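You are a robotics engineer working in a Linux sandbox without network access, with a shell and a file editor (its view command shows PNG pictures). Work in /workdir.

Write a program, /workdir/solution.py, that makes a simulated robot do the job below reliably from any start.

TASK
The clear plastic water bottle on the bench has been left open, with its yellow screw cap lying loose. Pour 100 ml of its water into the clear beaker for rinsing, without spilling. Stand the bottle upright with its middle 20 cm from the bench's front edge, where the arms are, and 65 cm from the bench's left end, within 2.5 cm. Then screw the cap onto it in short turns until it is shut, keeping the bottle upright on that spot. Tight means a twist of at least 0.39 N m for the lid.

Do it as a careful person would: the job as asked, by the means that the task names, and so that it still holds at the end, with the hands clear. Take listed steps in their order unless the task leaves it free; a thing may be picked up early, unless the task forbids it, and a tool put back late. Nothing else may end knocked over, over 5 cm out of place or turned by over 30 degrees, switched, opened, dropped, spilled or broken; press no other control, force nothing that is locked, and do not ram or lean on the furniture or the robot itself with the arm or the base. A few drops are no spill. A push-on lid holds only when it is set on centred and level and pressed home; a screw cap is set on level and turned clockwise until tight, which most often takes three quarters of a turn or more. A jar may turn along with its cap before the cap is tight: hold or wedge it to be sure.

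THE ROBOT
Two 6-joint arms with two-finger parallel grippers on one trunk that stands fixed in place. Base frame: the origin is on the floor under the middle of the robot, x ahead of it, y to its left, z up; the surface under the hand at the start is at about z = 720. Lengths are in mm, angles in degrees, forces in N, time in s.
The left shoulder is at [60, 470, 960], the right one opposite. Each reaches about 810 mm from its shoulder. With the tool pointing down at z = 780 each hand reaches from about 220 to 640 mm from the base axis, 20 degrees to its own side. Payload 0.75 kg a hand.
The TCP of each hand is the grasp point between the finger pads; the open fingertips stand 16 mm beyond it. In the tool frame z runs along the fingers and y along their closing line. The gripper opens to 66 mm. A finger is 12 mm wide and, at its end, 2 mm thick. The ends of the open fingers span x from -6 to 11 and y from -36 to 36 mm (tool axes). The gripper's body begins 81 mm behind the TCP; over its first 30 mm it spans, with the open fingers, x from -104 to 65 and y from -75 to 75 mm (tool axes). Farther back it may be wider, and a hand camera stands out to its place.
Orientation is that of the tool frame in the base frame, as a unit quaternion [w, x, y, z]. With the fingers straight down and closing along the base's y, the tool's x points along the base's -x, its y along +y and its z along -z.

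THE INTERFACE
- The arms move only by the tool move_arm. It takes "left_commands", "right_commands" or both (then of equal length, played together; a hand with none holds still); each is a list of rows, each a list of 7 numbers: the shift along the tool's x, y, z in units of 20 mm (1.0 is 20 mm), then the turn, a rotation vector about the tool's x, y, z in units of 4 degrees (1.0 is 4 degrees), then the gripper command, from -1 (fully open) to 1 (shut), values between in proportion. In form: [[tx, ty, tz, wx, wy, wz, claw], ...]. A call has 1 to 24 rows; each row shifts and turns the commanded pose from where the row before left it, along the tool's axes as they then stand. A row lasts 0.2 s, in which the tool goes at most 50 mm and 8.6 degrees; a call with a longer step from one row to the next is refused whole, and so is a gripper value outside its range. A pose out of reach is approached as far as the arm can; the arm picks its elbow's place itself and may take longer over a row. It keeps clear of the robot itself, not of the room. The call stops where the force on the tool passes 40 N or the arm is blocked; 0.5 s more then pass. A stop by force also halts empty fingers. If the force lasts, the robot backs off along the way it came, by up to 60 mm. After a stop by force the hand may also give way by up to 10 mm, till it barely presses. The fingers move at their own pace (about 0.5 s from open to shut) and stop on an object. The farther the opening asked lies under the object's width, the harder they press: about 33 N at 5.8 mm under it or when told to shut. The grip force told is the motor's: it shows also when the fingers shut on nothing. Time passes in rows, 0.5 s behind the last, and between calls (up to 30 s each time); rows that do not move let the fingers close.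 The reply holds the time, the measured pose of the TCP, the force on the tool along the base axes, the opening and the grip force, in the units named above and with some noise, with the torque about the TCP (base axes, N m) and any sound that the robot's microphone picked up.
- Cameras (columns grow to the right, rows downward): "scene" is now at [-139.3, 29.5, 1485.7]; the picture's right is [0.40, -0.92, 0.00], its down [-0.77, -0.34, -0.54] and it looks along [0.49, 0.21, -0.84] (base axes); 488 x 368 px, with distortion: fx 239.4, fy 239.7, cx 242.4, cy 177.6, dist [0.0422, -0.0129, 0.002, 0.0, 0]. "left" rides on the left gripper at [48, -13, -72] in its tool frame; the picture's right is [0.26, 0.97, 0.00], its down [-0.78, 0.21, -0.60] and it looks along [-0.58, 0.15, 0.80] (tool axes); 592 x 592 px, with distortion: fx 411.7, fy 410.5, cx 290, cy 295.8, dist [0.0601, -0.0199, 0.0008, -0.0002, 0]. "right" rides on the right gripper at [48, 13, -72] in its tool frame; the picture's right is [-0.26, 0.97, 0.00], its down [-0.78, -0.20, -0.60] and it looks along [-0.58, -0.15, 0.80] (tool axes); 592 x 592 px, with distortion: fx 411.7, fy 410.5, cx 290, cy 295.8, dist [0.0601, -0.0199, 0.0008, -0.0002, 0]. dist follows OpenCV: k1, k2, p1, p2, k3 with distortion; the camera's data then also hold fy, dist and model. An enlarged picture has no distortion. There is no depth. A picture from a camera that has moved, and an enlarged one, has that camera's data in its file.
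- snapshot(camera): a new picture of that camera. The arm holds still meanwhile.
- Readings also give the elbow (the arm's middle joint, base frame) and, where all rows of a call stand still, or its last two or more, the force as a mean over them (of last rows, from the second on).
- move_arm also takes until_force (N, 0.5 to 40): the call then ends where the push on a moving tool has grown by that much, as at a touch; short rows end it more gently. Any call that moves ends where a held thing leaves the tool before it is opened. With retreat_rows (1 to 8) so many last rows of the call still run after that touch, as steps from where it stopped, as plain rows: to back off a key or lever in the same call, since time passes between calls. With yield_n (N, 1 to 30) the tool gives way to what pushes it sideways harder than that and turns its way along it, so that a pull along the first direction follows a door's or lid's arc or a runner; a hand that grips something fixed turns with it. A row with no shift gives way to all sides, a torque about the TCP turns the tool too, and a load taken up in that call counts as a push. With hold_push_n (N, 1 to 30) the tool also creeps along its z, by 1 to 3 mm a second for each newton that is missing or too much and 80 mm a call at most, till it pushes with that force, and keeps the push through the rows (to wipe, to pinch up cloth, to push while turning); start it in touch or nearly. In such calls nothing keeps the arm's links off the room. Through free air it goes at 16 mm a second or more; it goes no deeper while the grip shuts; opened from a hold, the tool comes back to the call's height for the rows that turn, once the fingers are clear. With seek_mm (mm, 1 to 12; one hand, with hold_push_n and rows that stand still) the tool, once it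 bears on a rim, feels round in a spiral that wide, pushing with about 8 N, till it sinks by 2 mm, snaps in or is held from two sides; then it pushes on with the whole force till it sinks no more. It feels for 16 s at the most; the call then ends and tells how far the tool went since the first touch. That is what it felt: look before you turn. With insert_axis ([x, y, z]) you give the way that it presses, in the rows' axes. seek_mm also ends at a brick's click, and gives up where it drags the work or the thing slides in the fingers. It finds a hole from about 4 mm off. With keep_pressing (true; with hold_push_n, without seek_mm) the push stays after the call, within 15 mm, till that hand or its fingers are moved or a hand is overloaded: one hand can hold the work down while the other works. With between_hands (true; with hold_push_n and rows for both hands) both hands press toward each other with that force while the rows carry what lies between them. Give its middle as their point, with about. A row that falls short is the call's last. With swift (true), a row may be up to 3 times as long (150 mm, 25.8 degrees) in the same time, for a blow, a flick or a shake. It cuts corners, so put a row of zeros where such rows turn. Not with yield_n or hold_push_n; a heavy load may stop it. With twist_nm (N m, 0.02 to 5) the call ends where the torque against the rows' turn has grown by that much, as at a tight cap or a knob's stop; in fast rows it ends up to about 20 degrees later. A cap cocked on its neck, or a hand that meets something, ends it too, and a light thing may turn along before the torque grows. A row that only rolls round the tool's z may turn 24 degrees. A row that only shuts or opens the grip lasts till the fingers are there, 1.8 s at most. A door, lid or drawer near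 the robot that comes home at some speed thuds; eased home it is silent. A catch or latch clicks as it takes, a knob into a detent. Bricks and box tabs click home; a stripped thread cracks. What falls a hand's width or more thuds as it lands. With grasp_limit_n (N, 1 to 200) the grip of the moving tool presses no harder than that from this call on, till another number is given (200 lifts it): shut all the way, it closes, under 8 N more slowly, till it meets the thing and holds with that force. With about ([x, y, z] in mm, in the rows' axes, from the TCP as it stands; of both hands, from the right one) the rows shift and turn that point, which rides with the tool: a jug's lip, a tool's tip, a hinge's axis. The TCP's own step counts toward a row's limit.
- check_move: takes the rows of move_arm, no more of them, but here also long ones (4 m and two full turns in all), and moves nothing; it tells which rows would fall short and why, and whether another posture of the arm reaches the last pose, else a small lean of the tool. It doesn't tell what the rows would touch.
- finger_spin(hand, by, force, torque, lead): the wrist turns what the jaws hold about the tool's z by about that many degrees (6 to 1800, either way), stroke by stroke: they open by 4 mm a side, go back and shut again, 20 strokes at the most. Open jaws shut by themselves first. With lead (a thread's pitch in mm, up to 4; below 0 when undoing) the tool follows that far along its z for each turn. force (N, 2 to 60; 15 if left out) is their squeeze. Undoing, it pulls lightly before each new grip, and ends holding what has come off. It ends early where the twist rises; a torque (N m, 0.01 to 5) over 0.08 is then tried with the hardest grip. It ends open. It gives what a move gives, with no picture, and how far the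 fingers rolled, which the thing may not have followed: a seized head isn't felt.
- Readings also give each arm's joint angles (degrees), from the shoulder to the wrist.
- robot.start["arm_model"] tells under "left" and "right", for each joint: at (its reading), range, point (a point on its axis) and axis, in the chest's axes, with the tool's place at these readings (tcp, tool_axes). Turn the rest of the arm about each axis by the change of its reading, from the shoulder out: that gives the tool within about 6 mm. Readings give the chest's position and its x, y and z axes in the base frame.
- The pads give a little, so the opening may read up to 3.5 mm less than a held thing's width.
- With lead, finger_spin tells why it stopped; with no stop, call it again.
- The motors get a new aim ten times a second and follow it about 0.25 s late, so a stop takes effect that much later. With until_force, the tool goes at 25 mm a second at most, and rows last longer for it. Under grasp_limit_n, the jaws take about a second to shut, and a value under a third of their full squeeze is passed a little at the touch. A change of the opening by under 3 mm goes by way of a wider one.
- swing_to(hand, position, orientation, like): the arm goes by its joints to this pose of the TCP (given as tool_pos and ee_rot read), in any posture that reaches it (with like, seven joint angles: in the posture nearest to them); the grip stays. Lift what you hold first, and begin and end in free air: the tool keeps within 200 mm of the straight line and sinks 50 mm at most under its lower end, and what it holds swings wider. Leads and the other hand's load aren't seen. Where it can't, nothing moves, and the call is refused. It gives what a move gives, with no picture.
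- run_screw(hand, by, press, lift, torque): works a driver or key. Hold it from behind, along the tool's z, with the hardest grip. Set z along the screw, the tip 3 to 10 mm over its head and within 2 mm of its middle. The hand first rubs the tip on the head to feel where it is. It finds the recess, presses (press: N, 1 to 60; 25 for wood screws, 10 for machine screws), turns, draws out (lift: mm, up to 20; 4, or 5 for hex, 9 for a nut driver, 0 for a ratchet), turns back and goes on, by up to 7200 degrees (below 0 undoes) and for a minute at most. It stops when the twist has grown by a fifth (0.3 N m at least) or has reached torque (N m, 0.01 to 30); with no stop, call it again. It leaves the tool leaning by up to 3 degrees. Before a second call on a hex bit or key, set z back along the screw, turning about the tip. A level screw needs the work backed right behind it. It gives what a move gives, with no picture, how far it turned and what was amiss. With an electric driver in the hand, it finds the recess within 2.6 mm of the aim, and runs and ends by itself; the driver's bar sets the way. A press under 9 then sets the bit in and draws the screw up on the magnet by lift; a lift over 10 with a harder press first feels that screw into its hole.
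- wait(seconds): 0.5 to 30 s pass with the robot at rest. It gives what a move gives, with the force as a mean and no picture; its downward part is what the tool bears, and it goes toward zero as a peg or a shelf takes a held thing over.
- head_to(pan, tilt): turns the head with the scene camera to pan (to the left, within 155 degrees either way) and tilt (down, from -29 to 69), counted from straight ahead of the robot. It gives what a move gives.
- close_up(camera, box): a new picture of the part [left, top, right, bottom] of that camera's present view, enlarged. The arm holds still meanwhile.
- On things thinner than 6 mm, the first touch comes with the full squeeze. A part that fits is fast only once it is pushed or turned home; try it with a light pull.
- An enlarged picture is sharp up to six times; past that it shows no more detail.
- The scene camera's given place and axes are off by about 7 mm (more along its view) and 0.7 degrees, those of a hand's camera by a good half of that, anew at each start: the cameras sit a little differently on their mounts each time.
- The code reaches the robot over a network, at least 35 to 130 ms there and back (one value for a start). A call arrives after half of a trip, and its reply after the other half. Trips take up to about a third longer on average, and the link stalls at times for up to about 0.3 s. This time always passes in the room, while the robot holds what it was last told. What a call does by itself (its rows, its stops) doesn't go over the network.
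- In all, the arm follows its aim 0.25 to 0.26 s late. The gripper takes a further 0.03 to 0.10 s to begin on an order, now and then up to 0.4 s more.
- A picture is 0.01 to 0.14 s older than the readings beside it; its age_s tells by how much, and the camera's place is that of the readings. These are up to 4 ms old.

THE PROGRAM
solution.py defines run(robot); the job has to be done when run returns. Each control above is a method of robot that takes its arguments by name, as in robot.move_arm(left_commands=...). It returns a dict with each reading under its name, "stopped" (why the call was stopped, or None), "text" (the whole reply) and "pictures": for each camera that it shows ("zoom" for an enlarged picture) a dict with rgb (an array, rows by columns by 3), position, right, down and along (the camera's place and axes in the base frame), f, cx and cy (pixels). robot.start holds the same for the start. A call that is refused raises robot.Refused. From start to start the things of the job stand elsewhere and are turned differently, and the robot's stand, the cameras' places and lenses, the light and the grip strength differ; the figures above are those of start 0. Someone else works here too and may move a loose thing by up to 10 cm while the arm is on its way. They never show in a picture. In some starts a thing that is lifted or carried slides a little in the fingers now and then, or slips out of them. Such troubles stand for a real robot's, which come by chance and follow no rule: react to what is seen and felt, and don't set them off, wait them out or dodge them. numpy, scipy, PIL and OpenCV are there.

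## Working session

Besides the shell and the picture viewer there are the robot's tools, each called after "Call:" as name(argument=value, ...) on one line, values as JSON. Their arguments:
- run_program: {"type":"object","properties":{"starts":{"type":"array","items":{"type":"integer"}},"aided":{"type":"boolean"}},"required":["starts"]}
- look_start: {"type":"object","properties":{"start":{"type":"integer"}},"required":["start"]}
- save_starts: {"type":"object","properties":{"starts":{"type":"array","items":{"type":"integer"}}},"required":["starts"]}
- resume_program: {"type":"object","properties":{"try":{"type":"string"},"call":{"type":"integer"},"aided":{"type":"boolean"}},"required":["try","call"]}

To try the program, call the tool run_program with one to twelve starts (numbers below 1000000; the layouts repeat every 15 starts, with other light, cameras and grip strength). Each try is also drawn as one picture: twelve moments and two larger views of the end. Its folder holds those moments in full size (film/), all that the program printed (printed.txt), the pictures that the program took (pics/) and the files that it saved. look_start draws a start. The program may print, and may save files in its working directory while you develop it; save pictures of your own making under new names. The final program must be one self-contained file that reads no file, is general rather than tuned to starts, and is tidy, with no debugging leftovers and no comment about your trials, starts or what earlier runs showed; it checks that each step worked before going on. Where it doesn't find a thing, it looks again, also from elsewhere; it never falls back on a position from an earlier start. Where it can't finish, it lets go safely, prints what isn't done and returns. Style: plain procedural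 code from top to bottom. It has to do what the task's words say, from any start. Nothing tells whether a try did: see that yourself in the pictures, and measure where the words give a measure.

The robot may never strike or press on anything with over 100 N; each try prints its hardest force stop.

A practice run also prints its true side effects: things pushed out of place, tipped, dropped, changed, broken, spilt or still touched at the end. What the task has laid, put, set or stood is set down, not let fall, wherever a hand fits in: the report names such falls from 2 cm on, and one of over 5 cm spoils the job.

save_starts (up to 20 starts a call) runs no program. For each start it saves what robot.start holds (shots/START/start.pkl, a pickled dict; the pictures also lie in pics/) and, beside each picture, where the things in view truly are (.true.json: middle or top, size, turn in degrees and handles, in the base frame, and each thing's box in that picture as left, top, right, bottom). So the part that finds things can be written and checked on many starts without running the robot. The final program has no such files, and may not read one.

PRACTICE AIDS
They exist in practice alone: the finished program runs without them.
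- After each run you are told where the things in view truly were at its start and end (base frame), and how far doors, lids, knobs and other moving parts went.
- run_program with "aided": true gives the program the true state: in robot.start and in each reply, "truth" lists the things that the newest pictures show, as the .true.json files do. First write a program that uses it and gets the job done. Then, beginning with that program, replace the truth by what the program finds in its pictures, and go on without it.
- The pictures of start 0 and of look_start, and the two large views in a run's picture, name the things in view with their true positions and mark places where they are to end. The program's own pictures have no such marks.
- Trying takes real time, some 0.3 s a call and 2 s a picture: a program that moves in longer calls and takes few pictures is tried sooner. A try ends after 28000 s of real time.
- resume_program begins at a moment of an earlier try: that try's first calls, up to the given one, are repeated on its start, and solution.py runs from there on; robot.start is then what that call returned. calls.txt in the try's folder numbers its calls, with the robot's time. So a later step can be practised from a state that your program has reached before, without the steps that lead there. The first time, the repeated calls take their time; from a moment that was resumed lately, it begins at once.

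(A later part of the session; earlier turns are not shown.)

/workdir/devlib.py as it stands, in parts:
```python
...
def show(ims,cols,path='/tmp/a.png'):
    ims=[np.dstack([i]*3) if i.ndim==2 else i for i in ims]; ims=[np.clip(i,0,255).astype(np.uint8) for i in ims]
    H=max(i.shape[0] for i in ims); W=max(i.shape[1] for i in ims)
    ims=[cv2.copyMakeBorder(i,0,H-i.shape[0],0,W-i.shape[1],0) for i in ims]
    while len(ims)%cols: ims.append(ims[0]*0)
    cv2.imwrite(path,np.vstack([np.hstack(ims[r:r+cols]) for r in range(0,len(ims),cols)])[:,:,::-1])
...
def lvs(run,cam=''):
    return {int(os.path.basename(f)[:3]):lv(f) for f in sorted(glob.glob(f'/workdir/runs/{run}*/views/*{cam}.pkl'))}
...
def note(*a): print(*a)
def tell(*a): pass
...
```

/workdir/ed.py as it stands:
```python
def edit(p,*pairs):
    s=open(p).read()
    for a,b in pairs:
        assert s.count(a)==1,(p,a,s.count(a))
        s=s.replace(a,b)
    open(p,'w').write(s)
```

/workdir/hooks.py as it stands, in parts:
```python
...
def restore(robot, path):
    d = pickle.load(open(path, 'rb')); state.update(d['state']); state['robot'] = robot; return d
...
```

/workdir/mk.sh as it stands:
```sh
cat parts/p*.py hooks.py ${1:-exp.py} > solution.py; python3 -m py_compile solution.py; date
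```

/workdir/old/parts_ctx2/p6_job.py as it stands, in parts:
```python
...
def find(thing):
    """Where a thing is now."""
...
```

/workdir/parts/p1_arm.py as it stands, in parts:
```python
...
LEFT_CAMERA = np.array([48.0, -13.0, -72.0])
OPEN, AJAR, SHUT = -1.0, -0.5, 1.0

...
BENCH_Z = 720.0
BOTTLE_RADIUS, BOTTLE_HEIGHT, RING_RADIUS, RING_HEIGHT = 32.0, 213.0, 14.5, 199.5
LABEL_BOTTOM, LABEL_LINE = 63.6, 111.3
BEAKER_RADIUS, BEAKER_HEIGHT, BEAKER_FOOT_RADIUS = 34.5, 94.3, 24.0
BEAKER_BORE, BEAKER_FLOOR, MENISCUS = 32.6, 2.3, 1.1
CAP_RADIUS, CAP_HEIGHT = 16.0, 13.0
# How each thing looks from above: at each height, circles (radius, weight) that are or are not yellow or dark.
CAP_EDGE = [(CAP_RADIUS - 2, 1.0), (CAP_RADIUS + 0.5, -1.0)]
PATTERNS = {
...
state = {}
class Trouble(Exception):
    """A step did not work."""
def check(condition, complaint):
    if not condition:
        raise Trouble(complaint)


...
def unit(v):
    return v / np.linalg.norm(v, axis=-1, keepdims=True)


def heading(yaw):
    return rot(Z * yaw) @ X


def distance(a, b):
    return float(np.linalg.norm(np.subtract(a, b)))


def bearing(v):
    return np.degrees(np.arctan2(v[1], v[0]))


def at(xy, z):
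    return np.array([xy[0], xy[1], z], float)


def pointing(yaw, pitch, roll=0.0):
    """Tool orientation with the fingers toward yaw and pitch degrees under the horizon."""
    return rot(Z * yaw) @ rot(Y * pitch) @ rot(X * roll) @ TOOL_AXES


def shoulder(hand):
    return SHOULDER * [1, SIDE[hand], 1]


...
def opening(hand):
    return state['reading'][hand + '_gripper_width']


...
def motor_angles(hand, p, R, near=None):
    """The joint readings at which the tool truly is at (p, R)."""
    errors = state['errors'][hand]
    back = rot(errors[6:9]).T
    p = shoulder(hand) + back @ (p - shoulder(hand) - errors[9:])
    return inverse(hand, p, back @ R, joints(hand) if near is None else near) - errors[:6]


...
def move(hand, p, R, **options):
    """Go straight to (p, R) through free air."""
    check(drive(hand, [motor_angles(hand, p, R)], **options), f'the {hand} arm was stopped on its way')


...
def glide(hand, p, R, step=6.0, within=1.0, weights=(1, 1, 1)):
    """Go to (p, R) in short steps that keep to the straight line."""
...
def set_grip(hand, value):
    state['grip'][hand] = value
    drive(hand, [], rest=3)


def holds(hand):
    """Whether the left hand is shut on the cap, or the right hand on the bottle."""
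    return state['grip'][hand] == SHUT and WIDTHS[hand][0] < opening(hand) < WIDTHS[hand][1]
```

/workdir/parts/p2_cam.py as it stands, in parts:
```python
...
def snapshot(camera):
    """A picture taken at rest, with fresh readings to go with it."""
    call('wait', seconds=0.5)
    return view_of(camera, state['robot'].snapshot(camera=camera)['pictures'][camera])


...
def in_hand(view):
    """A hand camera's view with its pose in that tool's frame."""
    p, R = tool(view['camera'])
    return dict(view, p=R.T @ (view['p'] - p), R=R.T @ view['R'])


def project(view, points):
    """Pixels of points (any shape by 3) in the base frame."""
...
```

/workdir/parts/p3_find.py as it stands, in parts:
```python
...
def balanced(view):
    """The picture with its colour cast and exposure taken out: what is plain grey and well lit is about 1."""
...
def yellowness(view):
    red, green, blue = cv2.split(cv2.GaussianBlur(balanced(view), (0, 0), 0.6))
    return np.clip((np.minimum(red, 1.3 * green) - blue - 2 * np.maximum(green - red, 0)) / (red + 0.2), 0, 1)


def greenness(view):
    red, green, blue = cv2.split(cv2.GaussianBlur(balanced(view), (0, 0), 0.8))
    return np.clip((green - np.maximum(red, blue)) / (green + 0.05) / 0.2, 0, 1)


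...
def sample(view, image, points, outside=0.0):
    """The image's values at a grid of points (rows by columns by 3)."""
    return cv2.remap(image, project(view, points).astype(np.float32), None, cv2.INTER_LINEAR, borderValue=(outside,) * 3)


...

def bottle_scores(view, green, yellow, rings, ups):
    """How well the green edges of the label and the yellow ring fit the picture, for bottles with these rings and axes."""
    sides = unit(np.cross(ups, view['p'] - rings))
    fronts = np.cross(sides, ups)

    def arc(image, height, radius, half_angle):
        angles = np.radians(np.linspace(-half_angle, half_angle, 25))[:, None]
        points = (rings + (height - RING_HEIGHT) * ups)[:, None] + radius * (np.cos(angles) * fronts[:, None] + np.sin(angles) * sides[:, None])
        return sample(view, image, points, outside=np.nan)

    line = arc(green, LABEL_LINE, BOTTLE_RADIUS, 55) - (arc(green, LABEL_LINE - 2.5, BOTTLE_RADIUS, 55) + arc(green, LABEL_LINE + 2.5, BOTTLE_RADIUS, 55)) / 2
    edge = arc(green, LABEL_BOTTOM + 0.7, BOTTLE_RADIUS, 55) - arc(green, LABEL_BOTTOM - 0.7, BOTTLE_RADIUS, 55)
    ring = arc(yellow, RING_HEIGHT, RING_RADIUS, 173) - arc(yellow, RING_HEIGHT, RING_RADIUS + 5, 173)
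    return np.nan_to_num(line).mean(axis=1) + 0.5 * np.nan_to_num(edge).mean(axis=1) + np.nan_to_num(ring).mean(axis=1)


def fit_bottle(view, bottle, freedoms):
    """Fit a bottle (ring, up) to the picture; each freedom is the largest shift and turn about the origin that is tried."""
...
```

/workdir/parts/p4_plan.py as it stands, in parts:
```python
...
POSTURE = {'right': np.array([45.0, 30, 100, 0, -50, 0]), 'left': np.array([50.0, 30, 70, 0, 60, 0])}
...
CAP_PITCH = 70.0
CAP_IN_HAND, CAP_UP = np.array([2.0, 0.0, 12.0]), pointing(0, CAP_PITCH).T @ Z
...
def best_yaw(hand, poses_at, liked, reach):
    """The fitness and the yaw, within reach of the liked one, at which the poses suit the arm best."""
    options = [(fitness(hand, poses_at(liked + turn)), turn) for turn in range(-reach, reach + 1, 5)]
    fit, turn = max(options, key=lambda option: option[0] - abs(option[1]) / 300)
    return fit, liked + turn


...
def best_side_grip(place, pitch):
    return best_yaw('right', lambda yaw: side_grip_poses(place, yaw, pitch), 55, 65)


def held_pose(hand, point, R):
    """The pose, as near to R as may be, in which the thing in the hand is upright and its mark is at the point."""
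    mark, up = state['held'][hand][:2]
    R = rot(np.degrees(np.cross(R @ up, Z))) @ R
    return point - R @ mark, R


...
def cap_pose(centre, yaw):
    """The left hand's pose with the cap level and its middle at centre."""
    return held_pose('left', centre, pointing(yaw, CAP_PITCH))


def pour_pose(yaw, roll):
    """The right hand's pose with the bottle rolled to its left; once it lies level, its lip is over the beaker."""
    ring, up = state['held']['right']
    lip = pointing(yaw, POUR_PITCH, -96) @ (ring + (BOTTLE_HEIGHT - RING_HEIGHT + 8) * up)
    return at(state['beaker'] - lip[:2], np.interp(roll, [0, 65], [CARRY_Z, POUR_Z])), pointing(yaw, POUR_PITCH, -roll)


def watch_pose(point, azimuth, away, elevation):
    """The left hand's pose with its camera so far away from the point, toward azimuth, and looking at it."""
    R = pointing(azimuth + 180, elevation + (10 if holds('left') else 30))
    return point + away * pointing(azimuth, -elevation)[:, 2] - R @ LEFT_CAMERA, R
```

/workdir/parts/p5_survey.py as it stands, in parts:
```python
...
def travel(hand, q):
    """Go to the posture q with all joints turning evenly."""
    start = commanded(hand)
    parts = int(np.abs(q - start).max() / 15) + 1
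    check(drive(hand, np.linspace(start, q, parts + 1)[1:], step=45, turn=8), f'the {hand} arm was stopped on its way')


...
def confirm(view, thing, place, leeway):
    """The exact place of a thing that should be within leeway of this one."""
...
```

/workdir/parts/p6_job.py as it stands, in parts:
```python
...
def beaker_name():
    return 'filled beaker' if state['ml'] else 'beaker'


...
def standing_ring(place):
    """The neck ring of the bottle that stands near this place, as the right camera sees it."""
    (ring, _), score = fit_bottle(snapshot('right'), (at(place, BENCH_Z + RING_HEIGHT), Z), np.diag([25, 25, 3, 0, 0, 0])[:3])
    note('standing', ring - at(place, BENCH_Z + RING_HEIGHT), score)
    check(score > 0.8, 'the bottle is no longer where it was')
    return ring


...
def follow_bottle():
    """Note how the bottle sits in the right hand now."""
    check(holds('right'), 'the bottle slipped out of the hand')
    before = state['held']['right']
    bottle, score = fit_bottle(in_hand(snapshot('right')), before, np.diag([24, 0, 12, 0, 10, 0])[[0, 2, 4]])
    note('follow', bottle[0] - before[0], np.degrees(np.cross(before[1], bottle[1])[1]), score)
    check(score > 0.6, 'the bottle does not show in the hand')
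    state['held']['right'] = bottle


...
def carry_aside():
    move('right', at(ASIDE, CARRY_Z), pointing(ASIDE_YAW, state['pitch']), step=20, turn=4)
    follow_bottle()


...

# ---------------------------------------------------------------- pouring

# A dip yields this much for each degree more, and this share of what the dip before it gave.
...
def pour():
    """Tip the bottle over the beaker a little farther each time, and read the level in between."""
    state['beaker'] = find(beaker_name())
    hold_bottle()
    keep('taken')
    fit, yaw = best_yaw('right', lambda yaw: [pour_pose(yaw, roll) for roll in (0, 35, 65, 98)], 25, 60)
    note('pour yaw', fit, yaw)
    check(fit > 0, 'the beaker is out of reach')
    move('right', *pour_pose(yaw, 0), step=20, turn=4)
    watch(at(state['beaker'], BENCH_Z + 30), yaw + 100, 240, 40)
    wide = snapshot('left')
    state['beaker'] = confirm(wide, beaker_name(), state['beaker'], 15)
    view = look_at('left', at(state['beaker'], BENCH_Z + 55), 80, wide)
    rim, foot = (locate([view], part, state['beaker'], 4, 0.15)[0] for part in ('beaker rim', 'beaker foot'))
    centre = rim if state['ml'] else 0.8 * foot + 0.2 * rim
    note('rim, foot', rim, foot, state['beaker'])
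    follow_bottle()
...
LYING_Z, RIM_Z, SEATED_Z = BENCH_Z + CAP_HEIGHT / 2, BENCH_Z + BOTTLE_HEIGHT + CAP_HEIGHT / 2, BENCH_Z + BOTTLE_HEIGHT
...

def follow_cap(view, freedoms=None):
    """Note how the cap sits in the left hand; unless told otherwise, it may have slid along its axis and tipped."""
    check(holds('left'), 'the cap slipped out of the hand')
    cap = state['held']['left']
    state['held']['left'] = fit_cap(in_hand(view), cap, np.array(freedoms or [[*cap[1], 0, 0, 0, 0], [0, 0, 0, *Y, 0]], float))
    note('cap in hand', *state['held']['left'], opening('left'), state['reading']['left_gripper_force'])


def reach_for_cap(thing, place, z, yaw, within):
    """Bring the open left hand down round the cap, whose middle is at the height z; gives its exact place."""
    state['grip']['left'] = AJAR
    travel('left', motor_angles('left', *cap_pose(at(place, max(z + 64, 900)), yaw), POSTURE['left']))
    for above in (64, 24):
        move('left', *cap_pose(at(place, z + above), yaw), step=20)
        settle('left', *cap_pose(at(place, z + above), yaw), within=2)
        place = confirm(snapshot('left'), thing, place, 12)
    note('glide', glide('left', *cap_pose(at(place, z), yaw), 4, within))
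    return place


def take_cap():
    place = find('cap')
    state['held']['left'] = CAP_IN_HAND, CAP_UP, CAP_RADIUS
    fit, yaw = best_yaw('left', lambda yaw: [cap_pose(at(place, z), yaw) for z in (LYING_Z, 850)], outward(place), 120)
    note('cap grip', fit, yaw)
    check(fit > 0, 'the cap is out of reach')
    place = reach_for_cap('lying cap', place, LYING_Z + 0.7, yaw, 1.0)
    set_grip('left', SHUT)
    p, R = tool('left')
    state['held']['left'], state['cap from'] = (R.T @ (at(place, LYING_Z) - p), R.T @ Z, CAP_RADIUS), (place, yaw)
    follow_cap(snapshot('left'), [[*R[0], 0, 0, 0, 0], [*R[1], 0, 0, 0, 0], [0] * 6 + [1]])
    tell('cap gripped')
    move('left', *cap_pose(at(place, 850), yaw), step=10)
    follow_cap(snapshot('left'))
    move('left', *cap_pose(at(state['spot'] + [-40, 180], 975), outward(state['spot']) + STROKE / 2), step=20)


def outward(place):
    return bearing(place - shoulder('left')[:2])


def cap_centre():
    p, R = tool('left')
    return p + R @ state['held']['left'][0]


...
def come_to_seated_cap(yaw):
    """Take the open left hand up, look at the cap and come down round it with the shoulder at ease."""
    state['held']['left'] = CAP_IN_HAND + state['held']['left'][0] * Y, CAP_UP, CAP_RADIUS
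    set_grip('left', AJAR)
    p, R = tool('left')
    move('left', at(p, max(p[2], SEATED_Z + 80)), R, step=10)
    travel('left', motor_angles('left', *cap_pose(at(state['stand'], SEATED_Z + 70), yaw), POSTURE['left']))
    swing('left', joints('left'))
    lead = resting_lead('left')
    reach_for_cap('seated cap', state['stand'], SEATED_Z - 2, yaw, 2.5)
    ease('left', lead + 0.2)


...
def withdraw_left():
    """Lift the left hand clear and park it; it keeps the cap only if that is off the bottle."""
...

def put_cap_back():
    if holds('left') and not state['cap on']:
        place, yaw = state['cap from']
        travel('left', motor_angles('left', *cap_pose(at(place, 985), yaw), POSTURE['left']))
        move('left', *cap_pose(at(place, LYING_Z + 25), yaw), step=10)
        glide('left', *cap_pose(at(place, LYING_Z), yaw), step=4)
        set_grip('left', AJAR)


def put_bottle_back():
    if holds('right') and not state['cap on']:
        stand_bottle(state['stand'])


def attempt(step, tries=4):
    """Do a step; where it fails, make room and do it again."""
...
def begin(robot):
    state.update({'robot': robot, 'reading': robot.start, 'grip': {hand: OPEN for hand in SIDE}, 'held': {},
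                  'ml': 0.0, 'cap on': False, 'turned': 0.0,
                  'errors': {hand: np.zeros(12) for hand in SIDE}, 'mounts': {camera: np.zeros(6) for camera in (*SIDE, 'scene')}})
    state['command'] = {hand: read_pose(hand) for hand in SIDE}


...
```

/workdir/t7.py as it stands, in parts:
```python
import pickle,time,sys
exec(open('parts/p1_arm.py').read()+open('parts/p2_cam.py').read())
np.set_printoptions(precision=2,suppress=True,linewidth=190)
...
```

Call:
run_program(starts=[46,33,34,38,41,43], aided=true)

```text
start 46: the program ran to its end; ended at 560 s after 413 calls; force stops 0; side effects: none; picture: runs/022_start46/film.png
truly, at the start (base frame, mm): deionised water bottle middle [541.0, -96.0, 826.0], turned 149.0 degrees; lab beaker middle [474.0, 165.0, 767.0], turned 125.0 degrees; bench top top [610.0, -270.0, 720.0], turned -90.0 degrees; lid middle [390.0, 150.0, 726.0], turned -90.0 degrees; sponge middle [570.0, 280.0, 735.0]
truly, at the end (base frame, mm): deionised water bottle middle [450.0, 63.0, 826.0], turned 155.0 degrees; lab beaker middle [474.0, 165.0, 767.0], turned 125.0 degrees; bench top top [610.0, -270.0, 720.0], turned -90.0 degrees; lid middle [450.0, 63.0, 930.0], turned -5.0 degrees; lot card middle [590.0, -250.0, 721.0], turned -95.0 degrees; part tray middle [750.0, -250.0, 724.0], turned -90.0 degrees; circuit board middle [630.0, -510.0, 723.0], turned -82.0 degrees; ioniser fan middle [670.0, 599.0, 835.0], turned to -0.0 degrees (shut 0.0, open 360.0); connector part middle [773.0, -226.0, 739.0], turned -93.0 degrees
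truly, parts that move: ioniser fan turns from 0 (shut) to 360 (open) degrees: -0 at the start, -0 to -0 on the way, -0 at the end; ioniser switch turns from -12 (shut) to 12 (open) degrees: -12 at the start, -12 to -12 on the way, -12 at the end; tester socket contacts slides from 0 (shut) to 2 (open) mm: -0 at the start, -0 to -0 on the way, -0 at the end; test button slides from 0 (shut) to 3 (open) mm: -0 at the start, -0 to -0 on the way, -0 at the end; tester switch turns from -12 (shut) to 12 (open) degrees: -12 at the start, -12 to -12 on the way, -12 at the end; board two forty-three socket contacts slides from 0 (shut) to 2 (open) mm: -0 at the start, -0 to -0 on the way, -0 at the end; parts scale tare button slides from 0 (shut) to 2 (open) mm: -0 at the start, -0 to -0 on the way, -0 at the end
Poured 102 ml; the bottle stands shut on its spot.

start 33: the program ran to its end; ended at 532 s after 403 calls; force stops 0; side effects: none; picture: runs/022_start33/film.png
truly, at the start (base frame, mm): deionised water bottle middle [376.0, -47.0, 826.0], turned 70.0 degrees; lab beaker middle [562.0, 54.0, 767.0], turned 170.0 degrees; bench top top [610.0, -270.0, 720.0], turned -90.0 degrees; lid middle [390.0, 150.0, 726.0], turned -90.0 degrees; creased connector part middle [609.0, -140.0, 736.0], turned -105.0 degrees; sponge middle [570.0, 280.0, 735.0]; lot card middle [590.0, -250.0, 721.0], turned -95.0 degrees
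truly, at the end (base frame, mm): deionised water bottle middle [449.0, 54.0, 826.0], turned 53.0 degrees; lab beaker middle [562.0, 54.0, 767.0], turned 170.0 degrees; bench top top [610.0, -270.0, 720.0], turned -90.0 degrees; lid middle [449.0, 54.0, 930.0], turned 48.0 degrees; lot card middle [590.0, -250.0, 721.0], turned -95.0 degrees; creased connector part middle [609.0, -140.0, 736.0], turned -105.0 degrees; part tray middle [750.0, -250.0, 724.0], turned -90.0 degrees; ioniser fan middle [670.0, 599.0, 835.0], turned to -0.0 degrees (shut 0.0, open 360.0)
truly, parts that move: ioniser fan turns from 0 (shut) to 360 (open) degrees: -0 at the start, -0 to -0 on the way, -0 at the end; ioniser switch turns from -12 (shut) to 12 (open) degrees: -12 at the start, -12 to -12 on the way, -12 at the end; tester socket contacts slides from 0 (shut) to 2 (open) mm: -0 at the start, -0 to -0 on the way, -0 at the end; test button slides from 0 (shut) to 3 (open) mm: -0 at the start, -0 to -0 on the way, -0 at the end; tester switch turns from -12 (shut) to 12 (open) degrees: -12 at the start, -12 to -12 on the way, -12 at the end; board two forty-three socket contacts slides from 0 (shut) to 2 (open) mm: -0 at the start, -0 to -0 on the way, -0 at the end; parts scale tare button slides from 0 (shut) to 2 (open) mm: -0 at the start, -0 to -0 on the way, -0 at the end
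Poured 100 ml; the bottle stands shut on its spot.

start 34: the program ran to its end; ended at 728 s after 539 calls; force stops 1, the hardest at 40 N; side effects: none; picture: runs/022_start34/film.png
truly, at the start (base frame, mm): deionised water bottle middle [559.0, -48.0, 826.0], turned 95.0 degrees; lab beaker middle [371.0, 182.0, 767.0], turned 106.0 degrees; bench top top [560.0, -320.0, 720.0], turned -90.0 degrees; lid middle [340.0, 100.0, 726.0], turned -90.0 degrees; creased connector part middle [559.0, -190.0, 736.0], turned -105.0 degrees; lot card middle [540.0, -300.0, 721.0], turned -95.0 degrees; tester switch middle [607.0, 0.0, 746.0], turned to -12.0 degrees (shut -12.0, open 12.0); sponge middle [520.0, 230.0, 735.0]
truly, at the end (base frame, mm): deionised water bottle middle [402.0, 11.0, 826.0], turned 111.0 degrees; lab beaker middle [371.0, 182.0, 767.0], turned 106.0 degrees; bench top top [560.0, -320.0, 720.0], turned -90.0 degrees; lot card middle [540.0, -300.0, 721.0], turned -95.0 degrees; creased connector part middle [559.0, -190.0, 736.0], turned -105.0 degrees; connector part middle [554.0, -385.0, 736.0], turned -98.0 degrees; ioniser fan middle [620.0, 549.0, 835.0], turned to -0.0 degrees (shut 0.0, open 360.0); part tray middle [700.0, -300.0, 724.0], turned -90.0 degrees; bench ioniser middle [620.0, 547.0, 812.0], turned -90.0 degrees; connector part middle [723.0, -276.0, 739.0], turned -93.0 degrees; tester switch middle [607.0, 0.0, 746.0], turned to -12.0 degrees (shut -12.0, open 12.0); connector part middle [723.0, -324.0, 739.0], turned -82.0 degrees; connector part middle [723.0, -370.0, 739.0], turned -96.0 degrees; test button middle [650.0, 18.0, 776.0], slid to -0.0 (shut 0.0, open 3.0); circuit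 board middle [580.0, -560.0, 723.0], turned -82.0 degrees
truly, parts that move: tester switch turns from -12 (shut) to 12 (open) degrees: -12 at the start, -12 to -12 on the way, -12 at the end; ioniser fan turns from 0 (shut) to 360 (open) degrees: -0 at the start, -0 to -0 on the way, -0 at the end; ioniser switch turns from -12 (shut) to 12 (open) degrees: -12 at the start, -12 to -12 on the way, -12 at the end; tester socket contacts slides from 0 (shut) to 2 (open) mm: -0 at the start, -0 to -0 on the way, -0 at the end; flux remover spray trigger turns from 0 (shut) to 20 (open) degrees: -0 at the start, -0 to -0 on the way, -0 at the end; test button slides from 0 (shut) to 3 (open) mm: -0 at the start, -0 to -0 on the way, -0 at the end; parts scale tare button slides from 0 (shut) to 2 (open) mm: -0 at the start, -0 to -0 on the way, -0 at the end; board two forty-three socket contacts slides from 0 (shut) to 2 (open) mm: -0 at the start, -0 to -0 on the way, -0 at the end
stand_and_cap: the cap does not show clearly
stand_and_cap: the cap did not go onto the neck
stand_and_cap: the cap did not go onto the neck
stand_and_cap: the cap did not go onto the neck
Not done: stand the bottle on its spot and set the cap on; screw the cap tight; leave the bottle on its spot

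start 38: the program ran to its end; ended at 557 s after 401 calls; force stops 0; side effects: none; picture: runs/022_start38/film.png
truly, at the start (base frame, mm): deionised water bottle middle [612.0, -98.0, 826.0], turned 11.0 degrees; lab beaker middle [477.0, 108.0, 767.0], turned 6.0 degrees; bench top top [610.0, -320.0, 720.0], turned -90.0 degrees; lid middle [390.0, 100.0, 726.0], turned -90.0 degrees; creased connector part middle [609.0, -190.0, 736.0], turned -105.0 degrees; lot card middle [590.0, -300.0, 721.0], turned -95.0 degrees; connector part middle [604.0, -385.0, 736.0], turned -98.0 degrees
truly, at the end (base frame, mm): deionised water bottle middle [614.0, -97.0, 826.0], turned 9.0 degrees; lab beaker middle [506.0, 41.0, 767.0], turned 7.0 degrees; bench top top [610.0, -320.0, 720.0], turned -90.0 degrees; lot card middle [590.0, -300.0, 721.0], turned -95.0 degrees; creased connector part middle [609.0, -190.0, 736.0], turned -105.0 degrees; ioniser fan middle [670.0, 548.0, 835.0], turned to -0.0 degrees (shut 0.0, open 360.0); tester switch middle [657.0, 0.0, 746.0], turned to -12.0 degrees (shut -12.0, open 12.0); part tray middle [750.0, -300.0, 724.0], turned -90.0 degrees; connector part middle [773.0, -230.0, 739.0], turned -87.0 degrees; bench ioniser middle [670.0, 547.0, 812.0], turned -90.0 degrees
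truly, parts that move: ioniser fan turns from 0 (shut) to 360 (open) degrees: -0 at the start, -0 to -0 on the way, -0 at the end; ioniser switch turns from -12 (shut) to 12 (open) degrees: -12 at the start, -12 to -12 on the way, -12 at the end; tester socket contacts slides from 0 (shut) to 2 (open) mm: -0 at the start, -0 to -0 on the way, -0 at the end; test button slides from 0 (shut) to 3 (open) mm: -0 at the start, -0 to -0 on the way, -0 at the end; tester switch turns from -12 (shut) to 12 (open) degrees: -12 at the start, -12 to -12 on the way, -12 at the end; parts scale tare button slides from 0 (shut) to 2 (open) mm: -0 at the start, -0 to -0 on the way, -0 at the end
pour: the beaker is no longer where it was
stand_and_cap: the beaker is in the way of the bottle
stand_and_cap: the beaker is in the way of the bottle
stand_and_cap: the beaker is in the way of the bottle
stand_and_cap: the beaker is in the way of the bottle
Not done: stand the bottle on its spot and set the cap on; screw the cap tight; leave the bottle on its spot

start 41: the program ran to its end; ended at 596 s after 439 calls; force stops 0; side effects: none; picture: runs/022_start41/film.png
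truly, at the start (base frame, mm): deionised water bottle middle [360.0, -58.0, 826.0], turned 10.0 degrees; lab beaker middle [586.0, -31.0, 767.0], turned 166.0 degrees; bench top top [610.0, -320.0, 720.0], turned -90.0 degrees; lid middle [390.0, 100.0, 726.0], turned -90.0 degrees; creased connector part middle [609.0, -190.0, 736.0], turned -105.0 degrees; lot card middle [590.0, -300.0, 721.0], turned -95.0 degrees
truly, at the end (base frame, mm): deionised water bottle middle [448.0, 13.0, 826.0], turned -13.0 degrees; lab beaker middle [586.0, -31.0, 767.0], turned 166.0 degrees; bench top top [610.0, -320.0, 720.0], turned -90.0 degrees; lid middle [448.0, 13.0, 930.0], turned 46.0 degrees; lot card middle [590.0, -300.0, 721.0], turned -95.0 degrees; creased connector part middle [609.0, -190.0, 736.0], turned -105.0 degrees; ioniser fan middle [670.0, 549.0, 835.0], turned to -0.0 degrees (shut 0.0, open 360.0); part tray middle [750.0, -300.0, 724.0], turned -90.0 degrees; tester switch middle [657.0, 0.0, 746.0], turned to -12.0 degrees (shut -12.0, open 12.0)
truly, parts that move: ioniser fan turns from 0 (shut) to 360 (open) degrees: -0 at the start, -0 to -0 on the way, -0 at the end; ioniser switch turns from -12 (shut) to 12 (open) degrees: -12 at the start, -12 to -12 on the way, -12 at the end; tester socket contacts slides from 0 (shut) to 2 (open) mm: -0 at the start, -0 to -0 on the way, -0 at the end; flux remover spray trigger turns from 0 (shut) to 20 (open) degrees: -0 at the start, -0 to -0 on the way, -0 at the end; test button slides from 0 (shut) to 3 (open) mm: -0 at the start, -0 to -0 on the way, -0 at the end; tester switch turns from -12 (shut) to 12 (open) degrees: -12 at the start, -12 to -12 on the way, -12 at the end; parts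 scale tare button slides from 0 (shut) to 2 (open) mm: -0 at the start, -0 to -0 on the way, -0 at the end
Poured 102 ml; the bottle stands shut on its spot.

start 43: the program ran to its end; ended at 613 s after 434 calls; force stops 0; side effects: none; picture: runs/022_start43/film.png
truly, at the start (base frame, mm): deionised water bottle middle [516.0, -88.0, 826.0], turned -118.0 degrees; lab beaker middle [504.0, 109.0, 767.0], turned 169.0 degrees; bench top top [610.0, -320.0, 720.0], turned -90.0 degrees; lid middle [390.0, 100.0, 726.0], turned -90.0 degrees; sponge middle [570.0, 230.0, 735.0]; creased connector part middle [609.0, -190.0, 736.0], turned -105.0 degrees; lot card middle [590.0, -300.0, 721.0], turned -95.0 degrees
truly, at the end (base frame, mm): deionised water bottle middle [447.0, 2.0, 826.0], turned -113.0 degrees; lab beaker middle [504.0, 109.0, 767.0], turned 169.0 degrees; bench top top [610.0, -320.0, 720.0], turned -90.0 degrees; lid middle [447.0, 2.0, 930.0], turned -13.0 degrees; lot card middle [590.0, -300.0, 721.0], turned -95.0 degrees; ioniser fan middle [670.0, 549.0, 835.0], turned to -0.0 degrees (shut 0.0, open 360.0); part tray middle [750.0, -300.0, 724.0], turned -90.0 degrees; tester switch middle [657.0, 0.0, 746.0], turned to -12.0 degrees (shut -12.0, open 12.0); connector part middle [773.0, -276.0, 739.0], turned -93.0 degrees; connector part middle [773.0, -230.0, 739.0], turned -87.0 degrees
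truly, parts that move: ioniser fan turns from 0 (shut) to 360 (open) degrees: -0 at the start, -0 to -0 on the way, -0 at the end; ioniser switch turns from -12 (shut) to 12 (open) degrees: -12 at the start, -12 to -12 on the way, -12 at the end; tester socket contacts slides from 0 (shut) to 2 (open) mm: -0 at the start, -0 to -0 on the way, -0 at the end; test button slides from 0 (shut) to 3 (open) mm: -0 at the start, -0 to -0 on the way, -0 at the end; tester switch turns from -12 (shut) to 12 (open) degrees: -12 at the start, -12 to -12 on the way, -12 at the end; parts scale tare button slides from 0 (shut) to 2 (open) mm: -0 at the start, -0 to -0 on the way, -0 at the end
Poured 104 ml; the bottle stands shut on its spot.
```

```bash
cd /workdir; grep -A200 "KEPT poured" runs/022_start34/notes.txt | cut -c1-130 | sed 's/beaker [^;]*;//' | grep -vE "follow|standing|bottle in hand" | head -60; echo ==== 38;  cut -c1-130 runs/022_start38/notes.txt | grep -vE "follow|standing|bottle in hand|level|dip|beaker rim" | head -40
```

```text
KEPT poured call 196
 326.3 find filled beaker [379.5 185. ] 0.60
 326.3 find cap [349. 101.] 0.99
 326.3 cap grip 0.61 38.07
 335.1 confirm lying cap [-0.6 -0.3] 1.21
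 338.2 confirm lying cap [ 0.  -0.3] 1.22
 348.8 glide [-0.33  0.17  0.5 ]
 351.2 TROUBLE the cap does not show clearly
  T trouble 351.2 bottle 423,-259,993 t1 y90;  lid 342,98,727 t0 y-90;
 371.7 find filled beaker [379.5 185. ] 0.60
KEPT cap call 249
 371.7 stand 1.00 65
  T down 394.5 bottle 403,11,827 t0 y115;  lid 327,500,1055 t10 y-124;
  T stood 408.6 bottle 402,12,827 t0 y115;  lid 327,500,1056 t10 y-124;
KEPT stood call 288
 418.3 cap in hand [ 1.65  1.85 11.04] [-0.46 -0.   -0.89] 16.00 30.40 33.00
 418.3 confirm bottle [-0.3  1.2] 0.73
 429.4 lowered [  2.24  -1.57 940.99]
 446.2 seek None [  4.31  -2.7  939.89]
  T seated 446.2 bottle 402,11,827 t1 y115;  lid 405,7,939 t3 y-165;
 446.2 TROUBLE the cap did not go onto the neck
  T trouble 446.2 bottle 402,11,827 t1 y115;  lid 405,7,939 t3 y-165;
 466.7 find filled beaker [379.5 185. ] 0.59
KEPT cap call 326
 466.7 stand 1.00 65
  T down 488.7 bottle 403,12,827 t0 y115;  lid 327,500,1054 t23 y-122;
  T stood 499.0 bottle 402,12,827 t0 y115;  lid 327,500,1054 t23 y-122;
KEPT stood call 360
 510.2 cap in hand [ 1.58  1.85 10.9 ] [-0.58 -0.   -0.82] 16.00 30.30 33.00
 510.2 confirm bottle [0.  0.3] 0.78
 521.6 lowered [  1.61  -1.42 940.82]
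 538.4 seek None [  4.16  -2.41 939.81]
  T seated 538.4 bottle 402,11,827 t1 y114;  lid 404,7,939 t2 y-165;
 538.4 TROUBLE the cap did not go onto the neck
  T trouble 538.4 bottle 402,11,827 t1 y114;  lid 404,7,939 t2 y-165;
 559.4 find filled beaker [379.5 185. ] 0.59
KEPT cap call 400
 559.4 stand 1.00 65
  T down 579.7 bottle 404,11,826 t0 y114;  lid 325,498,1048 t28 y-121;
  T stood 588.4 bottle 404,11,827 t0 y115;  lid 324,498,1048 t28 y-121;
KEPT stood call 430
 601.0 cap in hand [ 1.7   1.85 11.08] [-0.65 -0.   -0.76] 16.00 30.20 32.80
 601.0 confirm bottle [-0.3  0.3] 0.79
 611.9 lowered [  1.89  -1.6  940.05]
 628.6 seek None [  1.19  -0.79 938.84]
  T seated 628.6 bottle 403,11,826 t0 y115;  lid 404,9,939 t3 y-166;
 628.6 TROUBLE the cap did not go onto the neck
  T trouble 628.6 bottle 403,11,826 t0 y115;  lid 404,9,939 t3 y-166;
 669.5 STOPPED move_arm stopped in row 1 (left hand): the force on the tool passed its limit at 40 N (the readings are from after 
 681.5 stand 1.00 65
  T down 702.7 bottle 405,12,826 t0 y115;  lid 340,97,726 t0 y-91;
  T stood 711.6 bottle 404,12,827 t0 y115;  lid 340,97,726 t0 y-91;
  T end 727.3 bottle 402,11,826 t0 y111; 
==== 38
  90.4 survey [456.02   2.  ] -1.42
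KEPT survey call 71
  90.4 find beaker [481.5 102. ] 0.86
  90.4 find bottle [ 613.5 -103.5] 0.86
  90.4 side grip 0.57 40 10
 125.4 watch 1.00 110
 133.2 confirm bottle [ 4.8 -0.3] 0.79
 135.7 confirm bottle [0.  0.6] 0.80
 138.6 confirm bottle [0.6 0. ] 0.82
  T gripped 165.5 bottle 613,-98,827 t0 y10; beaker 477,108,767 t0 y6; lid 390,100,726 t0 y-90;
KEPT taken call 119
 171.7 pour yaw 0.71 25
 174.7 watch 1.00 125
 180.0 confirm beaker [ 13.2 -21. ] 0.07
 180.0 TROUBLE the beaker is no longer where it was
  T trouble 180.0 bottle 549,11,988 t4 y-5; beaker 506,41,767 t0 y7; lid 390,100,726 t0 y-90;
 195.6 find beaker [511.5  36. ] 0.88
KEPT taken call 139
 199.0 pour yaw 0.83 20
 203.2 watch 1.00 120
 209.1 confirm beaker [2.4 0.6] 0.86
 209.1 rim, foot [514.65  35.7 ] [512.85  37.8 ] [513.9  36.6]
 221.5 nod right -3.35 -0.65
KEPT tilted call 156
  T poured 349.9 bottle 573,-53,869 t89 y33; beaker 506,41,767 t0 y7; lid 390,100,726 t0 y-90;
KEPT poured call 221
 374.5 find filled beaker [511.5  36. ] 0.62
 374.5 find cap [393.5  94.5] 0.98
 374.5 cap grip 1.00 -23.39
 384.7 confirm lying cap [2.1 2.1] 1.15
 388.2 confirm lying cap [ 0.  -0.3] 1.15
 405.1 glide [-0.93  0.13 -0.51]
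 407.8 cap in hand [ 2.1  -0.08 13.19] [-0.34 -0.   -0.94] 15.17 30.50 32.70
  T cap gripped 407.8 bottle 428,-256,991 t1 y10; beaker 506,41,767 t0 y7; lid 390,100,727 t0 y-90;
 413.1 cap in hand [ 2.07 -0.08 13.09] [-0.36 -0.   -0.93] 15.17 30.50 32.80
KEPT cap call 268
 415.8 stand 0.18 45
 415.8 TROUBLE the beaker is in the way of the bottle
  T trouble 415.8 bottle 428,-256,992 t1 y10; beaker 506,41,767 t0 y7; lid 407,188,962 t1 y-99;
 430.5 find filled beaker [511.5  36. ] 0.62
```

```bash
cd /workdir && cat > t47.py <<'E'
from devlib import *
V=lvs('022_start34','left')
print({n:round(v['t']) for n,v in V.items() if v['t']>320})
ims=[]
for n in [n for n,v in V.items() if 349<v['t']<520]:
    v=V[n]; p,R=v['tools']['left']; w=dict(v,p=R.T@(v['p']-p),R=R.T@v['R'])
    c=project(w,CAP_IN_HAND).astype(int); y0=np.clip(c[1]-130,0,332); x0=np.clip(c[0]-150,0,292)
    mask=((yellowness(v) > 0.3) & (balanced(v)[..., 0] > 0.22)).astype(np.uint8)
    im=v['rgb'].copy(); cs=cv2.findContours(cv2.morphologyEx(mask,cv2.MORPH_OPEN,np.ones((5,5))),cv2.RETR_EXTERNAL,cv2.CHAIN_APPROX_NONE)[0]
    cv2.drawContours(im,cs,-1,(255,0,0),1)
    ims.append(im[y0:y0+260,x0:x0+300])
show(ims,3)
E
python3 t47.py
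```

```text
{212: 335, 216: 338, 232: 351, 295: 418, 369: 510, 441: 601}
```

View /tmp/a.png

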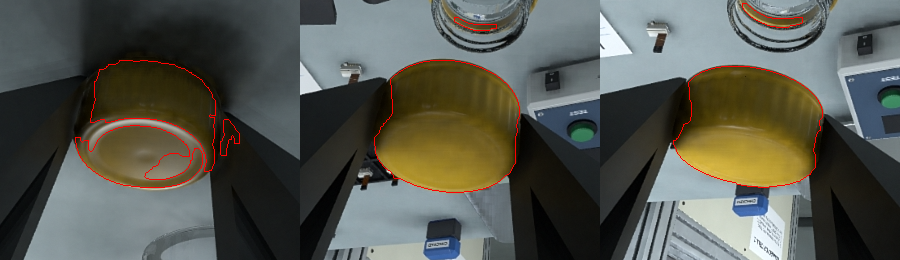

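```bash
cd /workdir && python3 - <<'E'
from ed import edit
s=open('parts/p3_find.py').read()
old=s[s.index("def bottle_scores("):]
new='''def arc(view, image, centres, ups, radius, first, last):
    """The image's values along an arc round each centre; the angles count from the side that faces the camera."""
    sides = unit(np.cross(ups, view['p'] - centres))[:, None]
    fronts, angles = np.cross(sides, ups[:, None]), np.radians(np.linspace(first, last, 25))[:, None]
    return sample(view, image, centres[:, None] + radius * (np.cos(angles) * fronts + np.sin(angles) * sides), outside=np.nan)


def bottle_scores(view, blur, rings, ups):
    """How well the green edges of the label and the yellow ring fit the picture, for bottles with these rings and axes."""
    green, yellow = (cv2.GaussianBlur(image, (0, 0), blur) for image in (greenness(view), np.clip((yellowness(view) - 0.05) / 0.15, 0, 1)))

    def label(height):
        return arc(view, green, rings + (height - RING_HEIGHT) * ups, ups, BOTTLE_RADIUS, -55, 55)

    line = label(LABEL_LINE) - (label(LABEL_LINE - 2.5) + label(LABEL_LINE + 2.5)) / 2
    edge = label(LABEL_BOTTOM + 0.7) - label(LABEL_BOTTOM - 0.7)
    ring = arc(view, yellow, rings, ups, RING_RADIUS, -173, 173) - arc(view, yellow, rings, ups, RING_RADIUS + 5, -173, 173)
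    return (np.nan_to_num(line) + 0.5 * np.nan_to_num(edge) + np.nan_to_num(ring)).mean(axis=1)


def cap_scores(view, blur, centres, ups):
    """How well the near lower edge and the far upper edge fit the picture, for caps with these middles and axes."""
    yellow, scores = cv2.GaussianBlur(yellowness(view), (0, 0), blur), 0
    for height, angle in ((-CAP_HEIGHT / 2, 0), (CAP_HEIGHT / 2, 180)):
        inside, outside = (arc(view, yellow, centres + height * ups, ups, CAP_EDGE_RADIUS + off, angle - 55, angle + 55) for off in (-0.6, 0.6))
        scores = scores + np.tanh(np.nan_to_num(inside - outside) / 0.3).mean(axis=1)
    return scores


def fit_pose(view, scores_of, pose, freedoms):
    """Fit a thing's pose (mark, up) to the picture; each freedom is the largest shift and turn about the origin that is tried."""
    ticks = np.stack(np.meshgrid(*[np.linspace(-1, 1, 17)] * len(freedoms)), axis=-1).reshape(-1, len(freedoms))
    for share, blur in ((1, 5), (0.25, 2), (0.08, 1)):
        changes = share * ticks @ freedoms
        turns = Rotation.from_rotvec(changes[:, 3:], degrees=True)
        marks, ups = turns.apply(pose[0]) + changes[:, :3], turns.apply(pose[1])
        scores = scores_of(view, blur, marks, ups)
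        pose = marks[np.argmax(scores)], ups[np.argmax(scores)]
    return pose, scores.max()


'''
edit('parts/p3_find.py',(old,new))
edit('parts/p1_arm.py',("CAP_RADIUS, CAP_HEIGHT = 16.0, 13.0","CAP_RADIUS, CAP_EDGE_RADIUS, CAP_HEIGHT = 16.0, 15.2, 13.0"),
("CAP_EDGE = [(CAP_RADIUS - 2, 1.0), (CAP_RADIUS + 0.5, -1.0)]","CAP_EDGE = [(CAP_EDGE_RADIUS - 1.25, 1.0), (CAP_EDGE_RADIUS + 1.25, -1.0)]"))
E
cat > t48.py <<'E'
from devlib import *
import devlib
for R0 in [float(a) for a in sys.argv[1:]]:
  devlib.CAP_EDGE_RADIUS=R0; print('R',R0)
  for run in sorted(glob.glob('runs/019_*')+glob.glob('runs/022_*')):
    name=os.path.basename(run)
    N=open(run+'/notes.txt').read().splitlines()
    ts=[float(l.split()[0]) for l in N if 'cap in hand' in l or 'cap does not show' in l][:3]
    V=[v for v in lvs(name,'left').values() if any(abs(v['t']-t)<0.06 for t in ts)]
    out=[]; pose=None
    for v in V:
        p,R=v['tools']['left']; w=dict(v,p=R.T@(v['p']-p),R=R.T@v['R'])
        if pose is None:
            pose0=v['held']['left'][:2]
            pose,sc=fit_pose(w,cap_scores,pose0,4*np.c_[R[:2],np.zeros((2,3))]); out.append('%s from %s %.2f'%(pose[0].round(1),pose0[0].round(1),sc))
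        else:
            new,sc=fit_pose(w,cap_scores,pose,np.array([[*4*pose[1],0,0,0],[*np.cross(pose[0],np.radians(15)*Y),*15*Y]]))
            out.append('slide %.1f tilt %.1f %.2f'%((new[0]-pose[0])@pose[1],np.degrees(np.cross(pose[1],new[1])[1]),sc))
    print(name[-2:],*out,sep=' | ')
E
python3 t48.py 15.2 14.8
```

```text
R 15.2
27 | [ 2.9 -0.7 12.1] from [ 2.4 -1.  12.3] 1.51 | slide -0.2 tilt 2.5 1.69 | slide -1.7 tilt 2.5 1.61
28 | [ 3.4  0.3 11.9] from [ 2.3  0.1 12.3] 1.71 | slide -0.2 tilt 1.9 1.67 | slide -0.2 tilt 0.9 1.61
29 | [ 2.9  0.4 12.3] from [ 1.8 -0.4 12.7] 1.61 | slide 0.3 tilt 3.0 1.68 | slide 0.3 tilt 0.8 1.47
31 | [ 4.1 -0.9 12.7] from [ 4.   1.9 12.7] 1.72 | slide 0.7 tilt 1.4 1.69 | slide 0.2 tilt 1.3 1.70
40 | [ 4.3 -0.8 11.7] from [ 2.6  0.8 12.3] 1.18 | slide -0.1 tilt 4.8 1.60 | slide -1.1 tilt 2.2 1.63
33 | [ 1.9 -0.1 12.2] from [ 2.4 -0.3 12. ] 1.71 | slide -0.6 tilt 1.9 1.78 | slide -0.4 tilt 1.7 1.51
34 | [ 2.4 -0.1 12.2] from [ 2.1  1.9 12.3] 1.13 | slide 1.4 tilt 5.6 1.53 | slide 1.6 tilt 14.1 1.48
38 | [ 2.2 -0.3 13.2] from [ 2.8 -1.3 12.9] 1.76 | slide -0.2 tilt -0.5 1.66
41 | [ 1.3 -0.5 13.7] from [ 4.5 -0.5 12.5] 1.68 | slide -0.1 tilt 0.9 1.73 | slide -0.3 tilt -0.5 1.72
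43 | [ 3.5 -0.1 12.4] from [ 3.4  0.1 12.5] 1.60 | slide 0.3 tilt 3.7 1.67 | slide -2.4 tilt 4.2 1.70
46 | [ 1.6  1.2 13.2] from [ 2.2 -1.2 12.9] 1.78 | slide -0.1 tilt -0.0 1.78 | slide -0.1 tilt 0.3 1.75
R 14.8
27 | [ 3.  -0.9 12.1] from [ 2.4 -1.  12.3] 1.67 | slide -0.2 tilt 0.1 1.73 | slide -1.8 tilt -0.0 1.60
28 | [ 3.4  0.3 11.8] from [ 2.3  0.1 12.3] 1.72 | slide -0.3 tilt -1.3 1.70 | slide -0.4 tilt -2.2 1.62
29 | [ 3.   0.3 12.2] from [ 1.8 -0.4 12.7] 1.67 | slide 0.2 tilt -0.0 1.73 | slide 0.1 tilt -2.5 1.50
31 | [ 4.2 -0.9 12.7] from [ 4.   1.9 12.7] 1.70 | slide 0.6 tilt -1.9 1.72 | slide 0.1 tilt -2.4 1.72
40 | [ 4.5 -1.1 11.6] from [ 2.6  0.8 12.3] 1.52 | slide 0.0 tilt 2.8 1.69 | slide -1.0 tilt 0.0 1.67
33 | [ 2.  -0.1 12.1] from [ 2.4 -0.3 12. ] 1.78 | slide -0.7 tilt -1.3 1.81 | slide -0.6 tilt -1.9 1.52
34 | [ 1.8 -0.7 12.4] from [ 2.1  1.9 12.3] 1.09 | slide 0.7 tilt 1.9 1.75 | slide 0.9 tilt 11.6 1.55
38 | [ 2.3 -0.3 13.1] from [ 2.8 -1.3 12.9] 1.59 | slide -0.2 tilt -4.2 1.66
41 | [ 1.5 -0.5 13.6] from [ 4.5 -0.5 12.5] 1.63 | slide -0.1 tilt -1.6 1.76 | slide -0.3 tilt -3.0 1.73
43 | [ 3.6 -0.2 12.4] from [ 3.4  0.1 12.5] 1.75 | slide 0.3 tilt 1.1 1.73 | slide -2.4 tilt 1.9 1.76
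46 | [ 1.7  1.2 13.1] from [ 2.2 -1.2 12.9] 1.66 | slide -0.4 tilt -6.3 1.76 | slide -0.3 tilt -3.4 1.74
```

```bash
cd /workdir && python3 - <<'E'
from ed import edit
edit('parts/p1_arm.py',("16.0, 15.2, 13.0","16.0, 15.0, 13.0"),
("CAP_EDGE = [(CAP_EDGE_RADIUS - 1.25, 1.0), (CAP_EDGE_RADIUS + 1.25, -1.0)]","CAP_EDGE = [(CAP_EDGE_RADIUS - 1, 1.0), (CAP_EDGE_RADIUS + 1.5, -1.0)]"))
edit('parts/p4_plan.py',("state['held'][hand][:2]","state['held'][hand]"),
('''def watch_pose(''','''def best_pour():
    return best_yaw('right', lambda yaw: [pour_pose(yaw, roll) for roll in (0, 35, 65, 98)], 25, 60)


def outward(place):
    """The yaw from the left shoulder to this place."""
    return bearing(place - shoulder('left')[:2])


def watch_pose('''))
s=open('parts/p6_job.py').read()
old_follow=s[s.index("def follow_cap("):s.index("def reach_for_cap(")]
old_put=s[s.index("def put_cap_back("):s.index("def put_bottle_back(")]
edit('parts/p6_job.py',
("fit_bottle(snapshot('right'), (at(place","fit_pose(snapshot('right'), bottle_scores, (at(place"),
("fit_bottle(in_hand(snapshot('right')), before,","fit_pose(in_hand(snapshot('right')), bottle_scores, before,"),
(old_follow,'''def follow_cap(view, freedoms=None):
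    """Note how the cap sits in the left hand; unless told otherwise, it may have slid along its axis and tipped."""
    check(holds('left'), 'the cap slipped out of the hand')
    centre, up = state['held']['left']
    if freedoms is None:
        freedoms = np.array([[*5 * up, 0, 0, 0], [*np.cross(centre, np.radians(15) * Y), *15 * Y]])
    state['held']['left'], score = fit_pose(in_hand(view), cap_scores, (centre, up), freedoms)
    note('cap in hand', *state['held']['left'], score, opening('left'), state['reading']['left_gripper_force'])
    check(score > 0.8, 'the cap does not show in the hand')


'''),
("    state['held']['left'] = CAP_IN_HAND, CAP_UP, CAP_RADIUS\n","    state['held']['left'] = CAP_IN_HAND, CAP_UP\n"),
("(R.T @ (at(place, LYING_Z) - p), R.T @ Z, CAP_RADIUS)","(R.T @ (at(place, LYING_Z) - p), R.T @ Z)"),
("[[*R[0], 0, 0, 0, 0], [*R[1], 0, 0, 0, 0], [0] * 6 + [1]])","np.c_[4 * R[:2], np.zeros((2, 3))])"),
("state['held']['left'][0] * Y, CAP_UP, CAP_RADIUS","state['held']['left'][0] * Y, CAP_UP"),
('''def outward(place):
    return bearing(place - shoulder('left')[:2])


''',''),
(old_put,''),
('''def cap_centre():''','''def put_cap_back():
    if holds('left') and not state['cap on']:
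        place, yaw = state['cap from']
        travel('left', motor_angles('left', *cap_pose(at(place, 985), yaw), POSTURE['left']))
        move('left', *cap_pose(at(place, LYING_Z + 30), yaw), step=10)
        glide('left', *cap_pose(at(place, LYING_Z + 4), yaw), step=4, within=2)
        set_grip('left', AJAR)
        withdraw_left()


def cap_centre():'''),
('''    state['beaker'] = find(beaker_name())
    if not holds('left'):
        take_cap()
''','''    state['beaker'] = find(beaker_name())
    put_cap_back()
    if not room_on_spot():
        shift_beaker(room_on_spot)
    take_cap()
'''),
('''    fit, yaw = best_yaw('right', lambda yaw: [pour_pose(yaw, roll) for roll in (0, 35, 65, 98)], 25, 60)
    note('pour yaw', fit, yaw)
    check(fit > 0, 'the beaker is out of reach')
''','''    if best_pour()[0] < 0:
        state['beaker from'] = state['beaker']
        carry_aside()
        shift_beaker(lambda: best_pour()[0] > 0.2 and room_on_spot())
    fit, yaw = best_pour()
    note('pour yaw', fit, yaw)
    check(fit > 0, 'the beaker is out of reach')
'''),
('''    put_cap_back()
    if not room''','''    put_cap_back()
    if 'beaker from' in state:
        carry_beaker(state.pop('beaker from'))
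    if not room'''),
('''# ---------------------------------------------------------------- pouring
''','''# ---------------------------------------------------------------- making room

def room_on_spot():
    return distance(state['beaker'], state['spot']) > BOTTLE_RADIUS + BEAKER_RADIUS + 12 and best_side_grip(state['spot'], state['pitch'])[0] > 0.1


def carry_beaker(to):
    """Pinch the beaker's wall with the left hand and set it down on another place."""
    yaw = outward(state['beaker'])

    def pose(place, lift):
        return at(place, BENCH_Z + BEAKER_HEIGHT - 10 + lift) + (BEAKER_BORE + 1) * heading(yaw + 90), pointing(yaw, CAP_PITCH)

    state['grip']['left'] = NARROW
    travel('left', motor_angles('left', *pose(state['beaker'], 150), POSTURE['left']))
    move('left', *pose(state['beaker'], 60), step=20)
    place = confirm(snapshot('left'), beaker_name(), state['beaker'], 12)
    glide('left', *pose(place, 0), step=10, within=2)
    set_grip('left', SHUT)
    tell('pinched')
    glide('left', *pose(place, 20), within=3)
    glide('left', *pose(to, 20), step=10, within=3)
    tell('carried')
    glide('left', *pose(to, 0), step=4, within=2)
    set_grip('left', NARROW)
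    tell('released')
    move('left', *pose(to, 60), step=10)
    withdraw_left()
    state['beaker'] = find(beaker_name())
    check(distance(state['beaker'], to) < 12, 'the beaker did not come along')


def shift_beaker(suits):
    """Move the beaker no farther than it takes for suits() to hold, and keep it clear of the cap."""
    place, cap = state['beaker'], find('cap')
    for shift in (by * heading(yaw)[:2] for by in range(10, 140, 10) for yaw in range(0, 360, 30)):
        state['beaker'] = place + shift
        fits = distance(place + shift, cap) > 80 and suits()
        state['beaker'] = place
        if fits:
            return carry_beaker(place + shift + 4 * unit(shift))
    raise Trouble('there is no better place for the beaker')


# ---------------------------------------------------------------- pouring
'''))
edit('parts/p1_arm.py',("OPEN, AJAR, SHUT = -1.0, -0.5, 1.0","OPEN, AJAR, NARROW, SHUT = -1.0, -0.5, 0.2, 1.0"))
E
grep -n "KEPT" runs/022_start38/notes.txt | head; sed -n 219,223p runs/022_start38/calls.txt
cat > exp.py <<'E'
def run(robot):
    begin(robot)
    restore(robot, '/workdir/runs/022_start38/poured.pkl')
    state['reading'] = robot.start
    attempt(stand_and_cap, 2)
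    attempt(tighten, 2)
    attempt(leave_bottle, 1)
    tell('end')
E
./mk.sh
```

```text
2:KEPT survey call 71
16:KEPT taken call 119
26:KEPT taken call 139
33:KEPT tilted call 156
82:KEPT poured call 221
94:KEPT cap call 268
103:KEPT cap call 285
112:KEPT cap call 302
121:KEPT cap call 319
219 360.7 s move_arm
220 364.3 s move_arm
221 367.3 s move_arm
222 368.2 s move_arm
223 369.3 s wait
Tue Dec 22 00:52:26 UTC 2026
```

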